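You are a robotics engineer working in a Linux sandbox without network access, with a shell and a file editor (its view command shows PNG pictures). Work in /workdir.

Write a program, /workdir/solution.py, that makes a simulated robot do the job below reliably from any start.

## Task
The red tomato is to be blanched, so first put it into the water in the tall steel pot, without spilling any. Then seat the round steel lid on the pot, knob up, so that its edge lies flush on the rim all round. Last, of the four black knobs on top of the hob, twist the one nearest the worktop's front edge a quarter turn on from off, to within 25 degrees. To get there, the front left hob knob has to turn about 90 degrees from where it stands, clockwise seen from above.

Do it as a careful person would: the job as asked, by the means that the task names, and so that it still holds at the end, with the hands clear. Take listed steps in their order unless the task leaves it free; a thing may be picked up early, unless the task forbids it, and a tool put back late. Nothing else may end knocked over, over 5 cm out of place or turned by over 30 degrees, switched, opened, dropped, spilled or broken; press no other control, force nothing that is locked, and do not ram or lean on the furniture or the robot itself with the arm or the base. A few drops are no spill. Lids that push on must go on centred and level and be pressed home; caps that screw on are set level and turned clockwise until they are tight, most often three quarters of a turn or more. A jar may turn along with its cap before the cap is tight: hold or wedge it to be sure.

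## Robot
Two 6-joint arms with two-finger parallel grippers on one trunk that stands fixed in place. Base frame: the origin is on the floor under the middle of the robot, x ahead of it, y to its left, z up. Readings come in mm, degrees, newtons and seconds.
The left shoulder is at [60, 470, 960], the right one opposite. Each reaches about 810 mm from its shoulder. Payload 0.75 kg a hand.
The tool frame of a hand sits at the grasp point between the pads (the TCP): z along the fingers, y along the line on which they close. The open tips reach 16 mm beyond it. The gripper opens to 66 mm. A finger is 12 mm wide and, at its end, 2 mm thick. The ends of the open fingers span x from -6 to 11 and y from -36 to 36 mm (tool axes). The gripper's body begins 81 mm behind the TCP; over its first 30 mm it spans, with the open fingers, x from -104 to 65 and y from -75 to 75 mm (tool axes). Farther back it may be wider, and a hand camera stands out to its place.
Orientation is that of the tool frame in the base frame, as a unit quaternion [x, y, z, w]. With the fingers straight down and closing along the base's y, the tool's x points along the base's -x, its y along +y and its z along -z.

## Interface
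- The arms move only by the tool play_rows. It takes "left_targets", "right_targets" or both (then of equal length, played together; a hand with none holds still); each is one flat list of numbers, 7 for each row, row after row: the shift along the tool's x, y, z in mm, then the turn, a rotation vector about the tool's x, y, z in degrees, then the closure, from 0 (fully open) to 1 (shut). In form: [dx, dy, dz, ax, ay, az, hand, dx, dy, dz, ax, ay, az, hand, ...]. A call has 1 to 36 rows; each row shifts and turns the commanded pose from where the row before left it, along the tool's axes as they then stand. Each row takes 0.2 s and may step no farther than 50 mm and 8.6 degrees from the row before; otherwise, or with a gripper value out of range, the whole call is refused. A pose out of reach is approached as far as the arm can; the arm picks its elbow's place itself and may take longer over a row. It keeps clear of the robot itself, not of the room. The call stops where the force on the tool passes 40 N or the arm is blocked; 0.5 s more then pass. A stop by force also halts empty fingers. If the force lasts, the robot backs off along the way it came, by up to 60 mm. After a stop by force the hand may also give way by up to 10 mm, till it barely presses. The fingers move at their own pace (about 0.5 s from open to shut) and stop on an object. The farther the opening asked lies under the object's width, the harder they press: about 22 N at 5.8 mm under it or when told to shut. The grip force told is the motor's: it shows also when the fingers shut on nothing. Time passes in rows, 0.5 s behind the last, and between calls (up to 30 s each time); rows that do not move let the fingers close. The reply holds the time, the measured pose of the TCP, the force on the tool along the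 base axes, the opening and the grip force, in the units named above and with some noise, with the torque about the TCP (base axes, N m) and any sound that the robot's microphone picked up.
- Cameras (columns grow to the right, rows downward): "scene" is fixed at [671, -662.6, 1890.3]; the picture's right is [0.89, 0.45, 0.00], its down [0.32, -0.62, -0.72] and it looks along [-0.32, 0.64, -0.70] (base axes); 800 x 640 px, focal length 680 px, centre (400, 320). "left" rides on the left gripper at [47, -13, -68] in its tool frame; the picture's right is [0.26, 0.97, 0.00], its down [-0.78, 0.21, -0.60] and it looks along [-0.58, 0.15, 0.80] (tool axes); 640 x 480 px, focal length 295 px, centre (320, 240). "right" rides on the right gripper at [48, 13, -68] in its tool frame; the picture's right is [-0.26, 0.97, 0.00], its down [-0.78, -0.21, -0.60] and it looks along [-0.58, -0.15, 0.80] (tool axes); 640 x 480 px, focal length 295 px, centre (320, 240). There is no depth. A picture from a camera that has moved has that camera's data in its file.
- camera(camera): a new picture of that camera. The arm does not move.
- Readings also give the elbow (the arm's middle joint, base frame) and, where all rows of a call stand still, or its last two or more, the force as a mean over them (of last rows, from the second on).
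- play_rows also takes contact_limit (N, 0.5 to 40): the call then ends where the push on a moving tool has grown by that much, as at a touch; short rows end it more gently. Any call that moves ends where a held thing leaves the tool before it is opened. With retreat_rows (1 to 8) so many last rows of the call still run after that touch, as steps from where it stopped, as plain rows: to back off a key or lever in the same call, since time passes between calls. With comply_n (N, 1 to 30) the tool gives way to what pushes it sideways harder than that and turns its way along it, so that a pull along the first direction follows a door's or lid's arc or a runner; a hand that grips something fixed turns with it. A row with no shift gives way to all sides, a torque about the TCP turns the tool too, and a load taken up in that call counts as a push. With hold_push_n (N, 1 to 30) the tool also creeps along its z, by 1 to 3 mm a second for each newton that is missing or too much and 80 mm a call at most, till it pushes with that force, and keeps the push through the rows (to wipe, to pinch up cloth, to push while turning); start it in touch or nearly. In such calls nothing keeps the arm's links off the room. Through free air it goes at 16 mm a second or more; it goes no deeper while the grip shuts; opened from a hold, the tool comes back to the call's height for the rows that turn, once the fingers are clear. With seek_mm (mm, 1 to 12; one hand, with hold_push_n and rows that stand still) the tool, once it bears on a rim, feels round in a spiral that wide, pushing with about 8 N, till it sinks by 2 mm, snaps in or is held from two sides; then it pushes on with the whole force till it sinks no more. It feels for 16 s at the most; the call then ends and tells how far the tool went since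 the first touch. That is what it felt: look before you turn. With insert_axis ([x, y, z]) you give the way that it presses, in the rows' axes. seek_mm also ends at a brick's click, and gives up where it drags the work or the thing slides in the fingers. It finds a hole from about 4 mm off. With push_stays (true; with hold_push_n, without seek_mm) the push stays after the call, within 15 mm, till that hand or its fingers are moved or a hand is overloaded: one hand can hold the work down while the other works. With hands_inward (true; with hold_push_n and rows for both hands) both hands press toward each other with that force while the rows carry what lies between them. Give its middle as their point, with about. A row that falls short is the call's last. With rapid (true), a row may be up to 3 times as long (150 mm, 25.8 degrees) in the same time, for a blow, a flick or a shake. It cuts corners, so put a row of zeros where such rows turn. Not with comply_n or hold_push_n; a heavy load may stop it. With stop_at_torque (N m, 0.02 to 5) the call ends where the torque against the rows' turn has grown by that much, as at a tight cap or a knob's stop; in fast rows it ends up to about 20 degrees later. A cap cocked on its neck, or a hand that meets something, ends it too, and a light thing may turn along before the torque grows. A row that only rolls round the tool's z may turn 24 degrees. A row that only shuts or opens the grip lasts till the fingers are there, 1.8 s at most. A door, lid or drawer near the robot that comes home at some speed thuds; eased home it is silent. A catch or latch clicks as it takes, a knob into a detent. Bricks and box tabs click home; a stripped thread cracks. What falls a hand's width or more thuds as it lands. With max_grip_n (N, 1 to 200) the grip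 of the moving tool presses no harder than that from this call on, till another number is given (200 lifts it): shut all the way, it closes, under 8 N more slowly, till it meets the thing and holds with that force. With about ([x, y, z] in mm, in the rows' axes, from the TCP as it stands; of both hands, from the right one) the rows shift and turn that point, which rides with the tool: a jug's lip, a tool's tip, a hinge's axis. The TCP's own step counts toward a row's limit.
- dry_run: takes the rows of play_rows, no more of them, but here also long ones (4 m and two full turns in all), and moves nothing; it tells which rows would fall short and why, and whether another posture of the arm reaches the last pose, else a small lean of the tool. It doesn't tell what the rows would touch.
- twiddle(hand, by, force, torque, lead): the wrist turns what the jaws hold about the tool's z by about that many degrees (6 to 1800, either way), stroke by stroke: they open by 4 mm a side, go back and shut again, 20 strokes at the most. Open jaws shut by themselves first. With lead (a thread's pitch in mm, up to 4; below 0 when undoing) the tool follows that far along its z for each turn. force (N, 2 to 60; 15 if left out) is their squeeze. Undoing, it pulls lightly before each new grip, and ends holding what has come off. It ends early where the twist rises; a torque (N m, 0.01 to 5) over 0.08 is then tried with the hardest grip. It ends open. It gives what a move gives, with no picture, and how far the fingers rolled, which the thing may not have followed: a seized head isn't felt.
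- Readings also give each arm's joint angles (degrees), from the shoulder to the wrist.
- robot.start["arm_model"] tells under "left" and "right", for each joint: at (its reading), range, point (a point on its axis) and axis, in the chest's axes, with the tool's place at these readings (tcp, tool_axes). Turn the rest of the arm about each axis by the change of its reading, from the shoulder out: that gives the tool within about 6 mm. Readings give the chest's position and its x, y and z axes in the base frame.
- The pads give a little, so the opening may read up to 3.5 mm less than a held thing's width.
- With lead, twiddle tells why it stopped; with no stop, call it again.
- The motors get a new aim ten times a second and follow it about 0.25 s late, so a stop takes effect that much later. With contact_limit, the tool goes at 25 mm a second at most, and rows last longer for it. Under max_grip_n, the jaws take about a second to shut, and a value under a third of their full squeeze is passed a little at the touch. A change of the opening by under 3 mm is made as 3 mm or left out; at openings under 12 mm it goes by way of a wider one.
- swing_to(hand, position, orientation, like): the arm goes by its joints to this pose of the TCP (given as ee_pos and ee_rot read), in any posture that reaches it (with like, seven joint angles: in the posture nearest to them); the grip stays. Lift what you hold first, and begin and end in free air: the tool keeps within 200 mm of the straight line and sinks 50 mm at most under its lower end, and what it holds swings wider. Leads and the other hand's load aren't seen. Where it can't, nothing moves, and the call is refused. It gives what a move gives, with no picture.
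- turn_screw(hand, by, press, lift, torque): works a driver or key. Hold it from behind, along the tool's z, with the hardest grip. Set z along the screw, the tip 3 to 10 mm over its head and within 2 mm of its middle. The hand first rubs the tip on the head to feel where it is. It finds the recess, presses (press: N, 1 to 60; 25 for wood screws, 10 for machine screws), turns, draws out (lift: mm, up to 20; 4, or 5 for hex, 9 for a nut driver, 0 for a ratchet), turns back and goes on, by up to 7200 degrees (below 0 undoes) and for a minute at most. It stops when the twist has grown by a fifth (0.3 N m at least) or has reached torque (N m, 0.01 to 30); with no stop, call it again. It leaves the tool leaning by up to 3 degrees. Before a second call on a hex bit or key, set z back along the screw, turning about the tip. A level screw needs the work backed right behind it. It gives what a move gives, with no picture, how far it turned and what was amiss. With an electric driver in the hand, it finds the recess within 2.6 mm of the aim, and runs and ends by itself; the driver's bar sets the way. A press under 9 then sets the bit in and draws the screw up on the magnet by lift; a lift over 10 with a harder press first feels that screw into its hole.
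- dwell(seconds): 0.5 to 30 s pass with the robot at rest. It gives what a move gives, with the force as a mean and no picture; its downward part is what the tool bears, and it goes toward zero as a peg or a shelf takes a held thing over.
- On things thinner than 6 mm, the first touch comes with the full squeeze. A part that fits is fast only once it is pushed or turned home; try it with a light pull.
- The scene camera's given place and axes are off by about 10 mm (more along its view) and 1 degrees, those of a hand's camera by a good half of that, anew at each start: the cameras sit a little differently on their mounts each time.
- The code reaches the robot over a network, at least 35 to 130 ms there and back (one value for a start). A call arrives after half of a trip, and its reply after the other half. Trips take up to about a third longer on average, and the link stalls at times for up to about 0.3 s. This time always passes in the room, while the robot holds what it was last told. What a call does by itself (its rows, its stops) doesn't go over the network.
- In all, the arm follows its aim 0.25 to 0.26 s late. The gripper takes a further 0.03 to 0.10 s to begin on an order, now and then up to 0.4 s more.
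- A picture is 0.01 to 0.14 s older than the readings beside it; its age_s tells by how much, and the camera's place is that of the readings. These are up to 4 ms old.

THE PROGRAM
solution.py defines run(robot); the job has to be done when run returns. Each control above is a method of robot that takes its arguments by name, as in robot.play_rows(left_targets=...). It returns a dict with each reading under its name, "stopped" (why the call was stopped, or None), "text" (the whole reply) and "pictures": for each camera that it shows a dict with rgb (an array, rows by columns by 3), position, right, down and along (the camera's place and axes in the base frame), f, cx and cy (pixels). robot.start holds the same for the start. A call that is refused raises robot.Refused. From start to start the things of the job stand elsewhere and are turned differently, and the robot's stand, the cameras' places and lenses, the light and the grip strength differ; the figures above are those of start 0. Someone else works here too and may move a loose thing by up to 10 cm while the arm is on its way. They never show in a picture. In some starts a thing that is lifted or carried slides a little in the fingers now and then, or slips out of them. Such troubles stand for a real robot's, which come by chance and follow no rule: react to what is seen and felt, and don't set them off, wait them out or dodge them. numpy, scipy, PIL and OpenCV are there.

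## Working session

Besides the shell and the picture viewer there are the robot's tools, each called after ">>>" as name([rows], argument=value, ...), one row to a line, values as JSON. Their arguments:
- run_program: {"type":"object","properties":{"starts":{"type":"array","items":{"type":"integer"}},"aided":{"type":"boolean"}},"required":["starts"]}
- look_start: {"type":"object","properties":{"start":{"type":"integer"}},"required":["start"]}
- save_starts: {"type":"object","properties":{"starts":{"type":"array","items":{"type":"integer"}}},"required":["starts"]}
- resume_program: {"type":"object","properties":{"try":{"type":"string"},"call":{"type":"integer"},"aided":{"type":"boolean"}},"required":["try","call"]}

Start 0 reads:
clock: 0.0
left_ee_pos: [300.8, 469.7, 1158.5]
left_ee_rot: [0.0, 1.0, 0.0, -0.002]
left_wrist_force: [0.1, 0.0, 0.1]
left_torque: [-0.01, -0.01, 0.0]
left_opening: 66.0
left_grasp_force: 0.0
left_joint angles: [0.0, -19.3, 0.0, 90.8, 0.0, 108.8, 0.0]
left_elbow: [16.9, 470.1, 1263.1]
right_ee_pos: [300.5, -469.7, 1158.5]
right_ee_rot: [0.001, 1.0, 0.001, -0.003]
right_wrist_force: [-0.2, -0.3, 0.3]
right_torque: [-0.03, 0.03, -0.02]
right_opening: 66.0
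right_grasp_force: 0.0
right_joint angles: [0.0, -19.3, 0.0, 90.7, 0.1, 108.9, 0.1]
right_elbow: [17.0, -470.0, 1263.0]
chest position: [-0.1, 0.0, 960.0]
chest axes: [[1.0, 0.0, 0.0], [0.0, 1.0, 0.0], [0.0, 0.0, 1.0]]
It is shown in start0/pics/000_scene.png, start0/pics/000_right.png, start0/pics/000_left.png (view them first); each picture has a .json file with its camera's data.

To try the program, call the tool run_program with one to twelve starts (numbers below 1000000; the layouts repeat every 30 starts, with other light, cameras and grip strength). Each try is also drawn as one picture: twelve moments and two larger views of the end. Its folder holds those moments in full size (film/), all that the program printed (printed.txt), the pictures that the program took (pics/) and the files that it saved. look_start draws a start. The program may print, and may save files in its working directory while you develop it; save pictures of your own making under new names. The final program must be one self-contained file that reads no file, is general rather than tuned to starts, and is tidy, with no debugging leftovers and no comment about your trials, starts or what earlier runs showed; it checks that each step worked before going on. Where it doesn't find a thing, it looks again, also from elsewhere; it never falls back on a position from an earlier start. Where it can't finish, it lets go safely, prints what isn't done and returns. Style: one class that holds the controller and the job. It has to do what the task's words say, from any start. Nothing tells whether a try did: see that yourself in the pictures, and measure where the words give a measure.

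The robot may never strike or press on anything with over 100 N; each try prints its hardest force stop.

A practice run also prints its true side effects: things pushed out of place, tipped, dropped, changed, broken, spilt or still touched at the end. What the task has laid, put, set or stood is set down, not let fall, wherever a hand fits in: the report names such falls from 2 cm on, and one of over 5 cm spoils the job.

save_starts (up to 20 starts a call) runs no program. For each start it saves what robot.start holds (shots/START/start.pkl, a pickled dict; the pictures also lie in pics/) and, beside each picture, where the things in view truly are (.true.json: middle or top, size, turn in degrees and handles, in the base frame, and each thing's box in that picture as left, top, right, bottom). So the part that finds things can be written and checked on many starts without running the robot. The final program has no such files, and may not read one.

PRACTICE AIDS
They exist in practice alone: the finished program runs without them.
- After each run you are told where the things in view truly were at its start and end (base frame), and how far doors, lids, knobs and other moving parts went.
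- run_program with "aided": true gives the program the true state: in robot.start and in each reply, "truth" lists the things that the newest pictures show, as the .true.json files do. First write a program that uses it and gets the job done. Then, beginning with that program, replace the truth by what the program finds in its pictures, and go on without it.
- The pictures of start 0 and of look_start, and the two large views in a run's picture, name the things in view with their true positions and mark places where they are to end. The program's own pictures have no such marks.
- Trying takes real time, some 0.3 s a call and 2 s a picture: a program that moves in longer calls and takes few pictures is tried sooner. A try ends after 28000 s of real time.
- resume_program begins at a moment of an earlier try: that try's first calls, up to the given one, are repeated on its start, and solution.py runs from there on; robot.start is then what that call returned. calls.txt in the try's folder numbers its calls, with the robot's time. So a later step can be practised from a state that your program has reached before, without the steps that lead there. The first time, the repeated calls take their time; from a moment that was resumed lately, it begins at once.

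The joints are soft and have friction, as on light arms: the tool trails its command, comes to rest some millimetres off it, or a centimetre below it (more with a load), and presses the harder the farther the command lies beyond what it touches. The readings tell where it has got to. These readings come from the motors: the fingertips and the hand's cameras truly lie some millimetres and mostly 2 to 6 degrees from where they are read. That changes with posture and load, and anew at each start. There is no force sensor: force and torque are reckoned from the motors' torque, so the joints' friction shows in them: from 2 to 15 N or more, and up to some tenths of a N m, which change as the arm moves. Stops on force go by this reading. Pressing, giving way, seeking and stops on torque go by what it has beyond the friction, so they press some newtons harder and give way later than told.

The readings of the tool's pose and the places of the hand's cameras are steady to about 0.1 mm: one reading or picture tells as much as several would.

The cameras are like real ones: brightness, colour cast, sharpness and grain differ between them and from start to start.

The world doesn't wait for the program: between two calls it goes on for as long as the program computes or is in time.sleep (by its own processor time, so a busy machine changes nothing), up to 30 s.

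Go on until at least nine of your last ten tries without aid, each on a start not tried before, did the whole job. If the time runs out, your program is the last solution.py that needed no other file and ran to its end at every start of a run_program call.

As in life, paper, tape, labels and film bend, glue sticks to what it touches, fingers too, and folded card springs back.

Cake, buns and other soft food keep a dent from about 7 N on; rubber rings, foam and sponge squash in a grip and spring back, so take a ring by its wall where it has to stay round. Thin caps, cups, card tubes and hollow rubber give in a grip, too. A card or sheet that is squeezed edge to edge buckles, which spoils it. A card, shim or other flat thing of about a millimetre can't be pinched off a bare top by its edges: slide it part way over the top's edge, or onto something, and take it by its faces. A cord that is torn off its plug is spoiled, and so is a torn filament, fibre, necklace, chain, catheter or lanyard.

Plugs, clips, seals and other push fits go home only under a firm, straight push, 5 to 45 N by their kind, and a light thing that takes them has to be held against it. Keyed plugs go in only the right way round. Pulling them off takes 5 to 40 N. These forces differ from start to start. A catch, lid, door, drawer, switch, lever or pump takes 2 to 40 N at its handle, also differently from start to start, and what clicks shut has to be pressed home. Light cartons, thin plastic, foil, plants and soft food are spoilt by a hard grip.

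```bash
cd /workdir; ls -laR . | head -50; cat start0/pics/*.json; nproc; free -g; python3 -c "import cv2, scipy, numpy; print(cv2.__version__, scipy.__version__, numpy.__version__)"
```

```text
.:
total 16
drwxr-xr-x  4 agent agent 4096 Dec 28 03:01 .
drwxr-xr-x 22 root  root  4096 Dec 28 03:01 ..
drwxr-xr-x  2 agent agent 4096 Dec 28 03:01 pics
drwxr-xr-x  3 agent agent 4096 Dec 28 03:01 start0

./pics:
total 8
drwxr-xr-x 2 agent agent 4096 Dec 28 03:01 .
drwxr-xr-x 4 agent agent 4096 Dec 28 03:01 ..

./start0:
total 12
drwxr-xr-x 3 agent agent 4096 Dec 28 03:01 .
drwxr-xr-x 4 agent agent 4096 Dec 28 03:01 ..
drwxr-xr-x 2 agent agent 4096 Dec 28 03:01 pics

./start0/pics:
total 1472
drwxr-xr-x 2 agent agent   4096 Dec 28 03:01 .
drwxr-xr-x 3 agent agent   4096 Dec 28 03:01 ..
-rw-r--r-- 1 agent agent    196 Jan  1  1970 000_left.json
-rw-r--r-- 1 agent agent 366870 Jan  1  1970 000_left.png
-rw-r--r-- 1 agent agent    198 Jan  1  1970 000_right.json
-rw-r--r-- 1 agent agent 441926 Jan  1  1970 000_right.png
-rw-r--r-- 1 agent agent    195 Jan  1  1970 000_scene.json
-rw-r--r-- 1 agent agent 674220 Jan  1  1970 000_scene.png
{"position": [253.2, 456.9, 1226.4], "right": [-0.2573, 0.9663, 0.0012], "down": [0.7777, 0.2063, 0.5937], "along": [0.5734, 0.1538, -0.8047], "f": 295.2, "cx": 320.0, "cy": 240.0, "age_s": 0.025}{"position": [252.7, -457.1, 1226.3], "right": [0.2569, 0.9665, 0.0015], "down": [0.7781, -0.2078, 0.5927], "along": [0.5732, -0.1511, -0.8054], "f": 295.2, "cx": 320.0, "cy": 240.0, "age_s": 0.032}{"position": [671.0, -662.6, 1890.3], "right": [0.8919, 0.4523, 0.0], "down": [0.3156, -0.6223, -0.7163], "along": [-0.324, 0.6389, -0.6978], "f": 680.1, "cx": 400.0, "cy": 320.0, "age_s": 0.067}2
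               total        used        free      shared  buff/cache   available
Mem:               3           0           3           0           0           3
Swap:              0           0           0
4.12.0 1.16.1 2.3.5
```

View /workdir/start0/pics/000_scene.png

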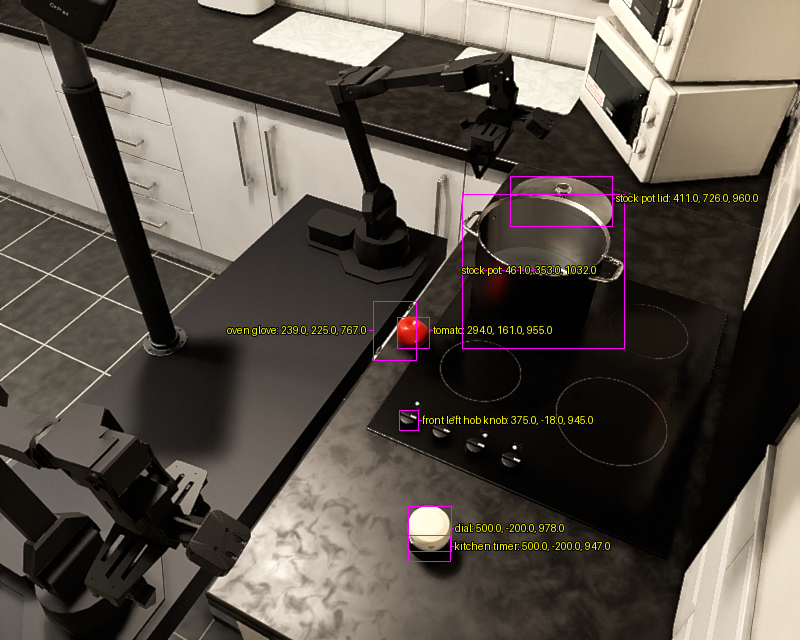

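View /workdir/start0/pics/000_right.png

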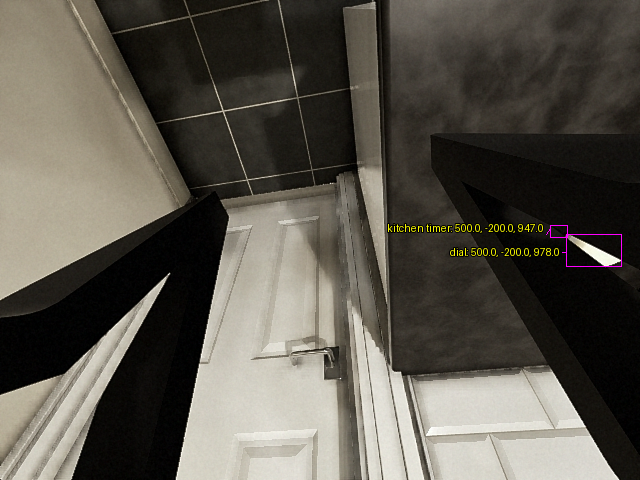

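View /workdir/start0/pics/000_left.png

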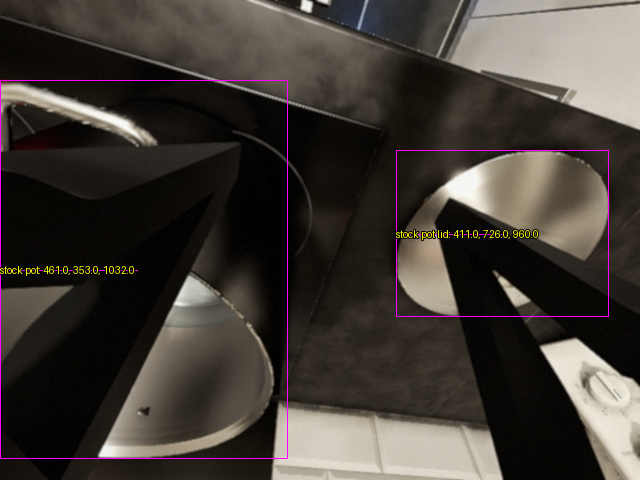

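>>> save_starts(starts=[0,1,2,3,4,5,6,7,8,9,10,11,12,13,14,15,16,17,18,19])

```text
shots/0: start.pkl, pics/000_scene.true.json, pics/000_right.true.json, pics/000_left.true.json
shots/1: start.pkl, pics/000_scene.true.json, pics/000_right.true.json, pics/000_left.true.json
shots/2: start.pkl, pics/000_scene.true.json, pics/000_right.true.json, pics/000_left.true.json
shots/3: start.pkl, pics/000_scene.true.json, pics/000_right.true.json, pics/000_left.true.json
shots/4: start.pkl, pics/000_scene.true.json, pics/000_right.true.json, pics/000_left.true.json
shots/5: start.pkl, pics/000_scene.true.json, pics/000_right.true.json, pics/000_left.true.json
shots/6: start.pkl, pics/000_scene.true.json, pics/000_right.true.json, pics/000_left.true.json
shots/7: start.pkl, pics/000_scene.true.json, pics/000_right.true.json, pics/000_left.true.json
shots/8: start.pkl, pics/000_scene.true.json, pics/000_right.true.json, pics/000_left.true.json
shots/9: start.pkl, pics/000_scene.true.json, pics/000_right.true.json, pics/000_left.true.json
shots/10: start.pkl, pics/000_scene.true.json, pics/000_right.true.json, pics/000_left.true.json
shots/11: start.pkl, pics/000_scene.true.json, pics/000_right.true.json, pics/000_left.true.json
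shots/12: start.pkl, pics/000_scene.true.json, pics/000_right.true.json, pics/000_left.true.json
shots/13: start.pkl, pics/000_scene.true.json, pics/000_right.true.json, pics/000_left.true.json
shots/14: start.pkl, pics/000_scene.true.json, pics/000_right.true.json, pics/000_left.true.json
shots/15: start.pkl, pics/000_scene.true.json, pics/000_right.true.json, pics/000_left.true.json
shots/16: start.pkl, pics/000_scene.true.json, pics/000_right.true.json, pics/000_left.true.json
shots/17: start.pkl, pics/000_scene.true.json, pics/000_right.true.json, pics/000_left.true.json
shots/18: start.pkl, pics/000_scene.true.json, pics/000_right.true.json, pics/000_left.true.json
shots/19: start.pkl, pics/000_scene.true.json, pics/000_right.true.json, pics/000_left.true.json
```

```bash
cd /workdir; ls -R shots/0; cat shots/0/pics/000_scene.true.json; echo; python3 -c "
import pickle
d=pickle.load(open('shots/0/start.pkl','rb'))
for k,v in d.items():
    if k=='pictures':
        for c,p in v.items(): print(c,{a:(b if a!='rgb' else b.shape) for a,b in p.items()})
    else: print(k,repr(v))
"
```

```text
shots/0:
pics
start.pkl

shots/0/pics:
000_left.json
000_left.png
000_left.true.json
000_right.json
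000_right.png
000_right.true.json
000_scene.json
000_scene.png
000_scene.true.json
{"time_s": 0.0, "things": [{"name": "tomato", "centre": [294.0, 161.0, 955.0], "size": [62.0, 62.0, 50.0], "yaw": -91.0, "tilt": 6, "foot_top_z": [926.0, 984.0], "box": [397, 317, 429, 348]}, {"name": "stock pot", "centre": [461.0, 353.0, 1032.0], "size": [308.0, 243.0, 191.0], "yaw": 175.0, "tilt": 0, "foot_top_z": [936.0, 1127.0], "handles": [[312.0, 366.0, 1097.0], [610.0, 340.0, 1097.0]], "box": [462, 194, 624, 348]}, {"name": "stock pot lid", "centre": [411.0, 726.0, 960.0], "size": [245.0, 245.0, 60.0], "yaw": 107.0, "tilt": 0, "foot_top_z": [930.0, 990.0], "handles": [[411.0, 726.0, 984.0]], "box": [510, 176, 612, 226]}, {"name": "front left hob knob", "centre": [375.0, -18.0, 945.0], "handles": [[375.0, -18.0, 948.0]], "moves": "turns", "axis": [0.0, 0.0, -1.0], "pivot": [375.0, -18.0, 936.0], "now": 0.0, "shut_open": [0.0, 165.0], "box": [399, 410, 418, 430]}, {"name": "dial", "centre": [500.0, -200.0, 978.0], "moves": "turns", "axis": [0.0, 0.0, -1.0], "pivot": [500.0, -200.0, 969.0], "now": 0.0, "shut_open": [0.0, 355.0], "box": [408, 506, 451, 551]}, {"name": "kitchen timer", "centre": [500.0, -200.0, 947.0], "size": [62.0, 62.0, 34.0], "yaw": -90.0, "tilt": 0, "foot_top_z": [930.0, 964.0], "box": [408, 535, 450, 561]}, {"name": "oven glove", "centre": [239.0, 225.0, 767.0], "size": [194.0, 46.0, 236.0], "yaw": -90.0, "tilt": 4, "foot_top_z": [648.0, 887.0], "box": [373, 301, 416, 360]}]}
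stopped None
text 'clock: 0.0\nleft_ee_pos: [300.8, 469.7, 1158.5]\nleft_ee_rot: [0.0, 1.0, 0.0, -0.002]\nleft_wrist_force: [0.1, 0.0, 0.1]\nleft_torque: [-0.01, -0.01, 0.0]\nleft_opening: 66.0\nleft_grasp_force: 0.0\nleft_joint angles: [0.0, -19.3, 0.0, 90.8, 0.0, 108.8, 0.0]\nleft_elbow: [16.9, 470.1, 1263.1]\nright_ee_pos: [300.5, -469.7, 1158.5]\nright_ee_rot: [0.001, 1.0, 0.001, -0.003]\nright_wrist_force: [-0.2, -0.3, 0.3]\nright_torque: [-0.03, 0.03, -0.02]\nright_opening: 66.0\nright_grasp_force: 0.0\nright_joint angles: [0.0, -19.3, 0.0, 90.7, 0.1, 108.9, 0.1]\nright_elbow: [17.0, -470.0, 1263.0]\nchest position: [-0.1, 0.0, 960.0]\nchest axes: [[1.0, 0.0, 0.0], [0.0, 1.0, 0.0], [0.0, 0.0, 1.0]]'
clock 0.0
left_ee_pos [300.8, 469.7, 1158.5]
left_ee_rot [0.0, 1.0, 0.0, -0.002]
left_wrist_force [0.1, 0.0, 0.1]
left_torque [-0.01, -0.01, 0.0]
left_opening 66.0
left_grasp_force 0.0
left_joint angles [0.0, -19.3, 0.0, 90.8, 0.0, 108.8, 0.0]
left_elbow [16.9, 470.1, 1263.1]
right_ee_pos [300.5, -469.7, 1158.5]
right_ee_rot [0.001, 1.0, 0.001, -0.003]
right_wrist_force [-0.2, -0.3, 0.3]
right_torque [-0.03, 0.03, -0.02]
right_opening 66.0
right_grasp_force 0.0
right_joint angles [0.0, -19.3, 0.0, 90.7, 0.1, 108.9, 0.1]
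right_elbow [17.0, -470.0, 1263.0]
chest position [-0.1, 0.0, 960.0]
chest axes [[1.0, 0.0, 0.0], [0.0, 1.0, 0.0], [0.0, 0.0, 1.0]]
scene {'position': array([ 671. , -662.6, 1890.3]), 'right': array([0.8919, 0.4523, 0.    ]), 'down': array([ 0.3156, -0.6223, -0.7163]), 'along': array([-0.324 ,  0.6389, -0.6978]), 'f': 680.1, 'cx': 400.0, 'cy': 320.0, 'age_s': 0.067, 'rgb': (640, 800, 3)}
right {'position': array([ 252.7, -457.1, 1226.3]), 'right': array([0.2569, 0.9665, 0.0015]), 'down': array([ 0.7781, -0.2078,  0.5927]), 'along': array([ 0.5732, -0.1511, -0.8054]), 'f': 295.2, 'cx': 320.0, 'cy': 240.0, 'age_s': 0.032, 'rgb': (480, 640, 3)}
left {'position': array([ 253.2,  456.9, 1226.4]), 'right': array([-0.2573,  0.9663,  0.0012]), 'down': array([0.7777, 0.2063, 0.5937]), 'along': array([ 0.5734,  0.1538, -0.8047]), 'f': 295.2, 'cx': 320.0, 'cy': 240.0, 'age_s': 0.025, 'rgb': (480, 640, 3)}
arm_model {'left': {'at': [0.04, -19.3, 0.0, 90.8, 0.04, 108.79, 0.04], 'range': [[-175.0, 175.0], [-104.0, 70.0], [0.0, 0.0], [2.0, 178.0], [-175.0, 175.0], [-105.0, 126.0], [-175.0, 175.0]], 'point': [[60.0, 470.0, -48.0], [60.0, 470.0, 0.0], [60.0, 470.0, 0.0], [17.1, 470.0, 302.8], [206.7, 469.9, 366.3], [301.6, 469.8, 398.0], [301.0, 469.8, 293.3]], 'axis': [[0.0, 0.0, -1.0], [0.0007, 1.0, 0.0], [0.0, 0.0, 0.0], [0.0007, 1.0, 0.0], [-0.9483, 0.0007, -0.3173], [0.0009, 1.0, -0.0006], [0.0051, 0.0006, 1.0]], 'slides': [False, False, False, False, False, False, False], 'tcp': [300.6, 469.7, 198.3], 'tool_axes': [[-1.0, -0.0005, 0.0044], [-0.0005, 1.0, -0.0006], [-0.0044, -0.0006, -1.0]]}, 'right': {'at': [0.05, -19.28, 0.0, 90.74, 0.1, 108.88, 0.12], 'range': [[-175.0, 175.0], [-104.0, 70.0], [0.0, 0.0], [2.0, 178.0], [-175.0, 175.0], [-105.0, 126.0], [-175.0, 175.0]], 'point':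 [[60.0, -470.0, -48.1], [60.0, -470.0, 0.0], [60.0, -470.0, 0.0], [17.1, -470.0, 302.8], [206.8, -469.9, 366.4], [301.6, -469.8, 398.3], [300.9, -469.6, 293.5]], 'axis': [[0.0, 0.0, 1.0], [-0.0008, 1.0, 0.0], [0.0, 0.0, 0.0], [-0.0008, 1.0, 0.0], [0.9481, 0.0008, 0.3181], [-0.0014, 1.0, 0.0016], [-0.0059, 0.0016, -1.0]], 'slides': [False, False, False, False, False, False, False], 'tcp': [300.5, -469.5, 198.5], 'tool_axes': [[-1.0, 0.0016, 0.0051], [0.0016, 1.0, 0.0016], [-0.0051, 0.0016, -1.0]]}}
```

>>> save_starts(starts=[20,21,22,23,24,25,26,27,28,29,30,31,32,33,34,35,36,37,38,39])

```text
shots/20: start.pkl, pics/000_scene.true.json, pics/000_right.true.json, pics/000_left.true.json
shots/21: start.pkl, pics/000_scene.true.json, pics/000_right.true.json, pics/000_left.true.json
shots/22: start.pkl, pics/000_scene.true.json, pics/000_right.true.json, pics/000_left.true.json
shots/23: start.pkl, pics/000_scene.true.json, pics/000_right.true.json, pics/000_left.true.json
shots/24: start.pkl, pics/000_scene.true.json, pics/000_right.true.json, pics/000_left.true.json
shots/25: start.pkl, pics/000_scene.true.json, pics/000_right.true.json, pics/000_left.true.json
shots/26: start.pkl, pics/000_scene.true.json, pics/000_right.true.json, pics/000_left.true.json
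shots/27: start.pkl, pics/000_scene.true.json, pics/000_right.true.json, pics/000_left.true.json
shots/28: start.pkl, pics/000_scene.true.json, pics/000_right.true.json, pics/000_left.true.json
shots/29: start.pkl, pics/000_scene.true.json, pics/000_right.true.json, pics/000_left.true.json
shots/30: start.pkl, pics/000_scene.true.json, pics/000_right.true.json, pics/000_left.true.json
shots/31: start.pkl, pics/000_scene.true.json, pics/000_right.true.json, pics/000_left.true.json
shots/32: start.pkl, pics/000_scene.true.json, pics/000_right.true.json, pics/000_left.true.json
shots/33: start.pkl, pics/000_scene.true.json, pics/000_right.true.json, pics/000_left.true.json
shots/34: start.pkl, pics/000_scene.true.json, pics/000_right.true.json, pics/000_left.true.json
shots/35: start.pkl, pics/000_scene.true.json, pics/000_right.true.json, pics/000_left.true.json
shots/36: start.pkl, pics/000_scene.true.json, pics/000_right.true.json, pics/000_left.true.json
shots/37: start.pkl, pics/000_scene.true.json, pics/000_right.true.json, pics/000_left.true.json
shots/38: start.pkl, pics/000_scene.true.json, pics/000_right.true.json, pics/000_left.true.json
shots/39: start.pkl, pics/000_scene.true.json, pics/000_right.true.json, pics/000_left.true.json
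```

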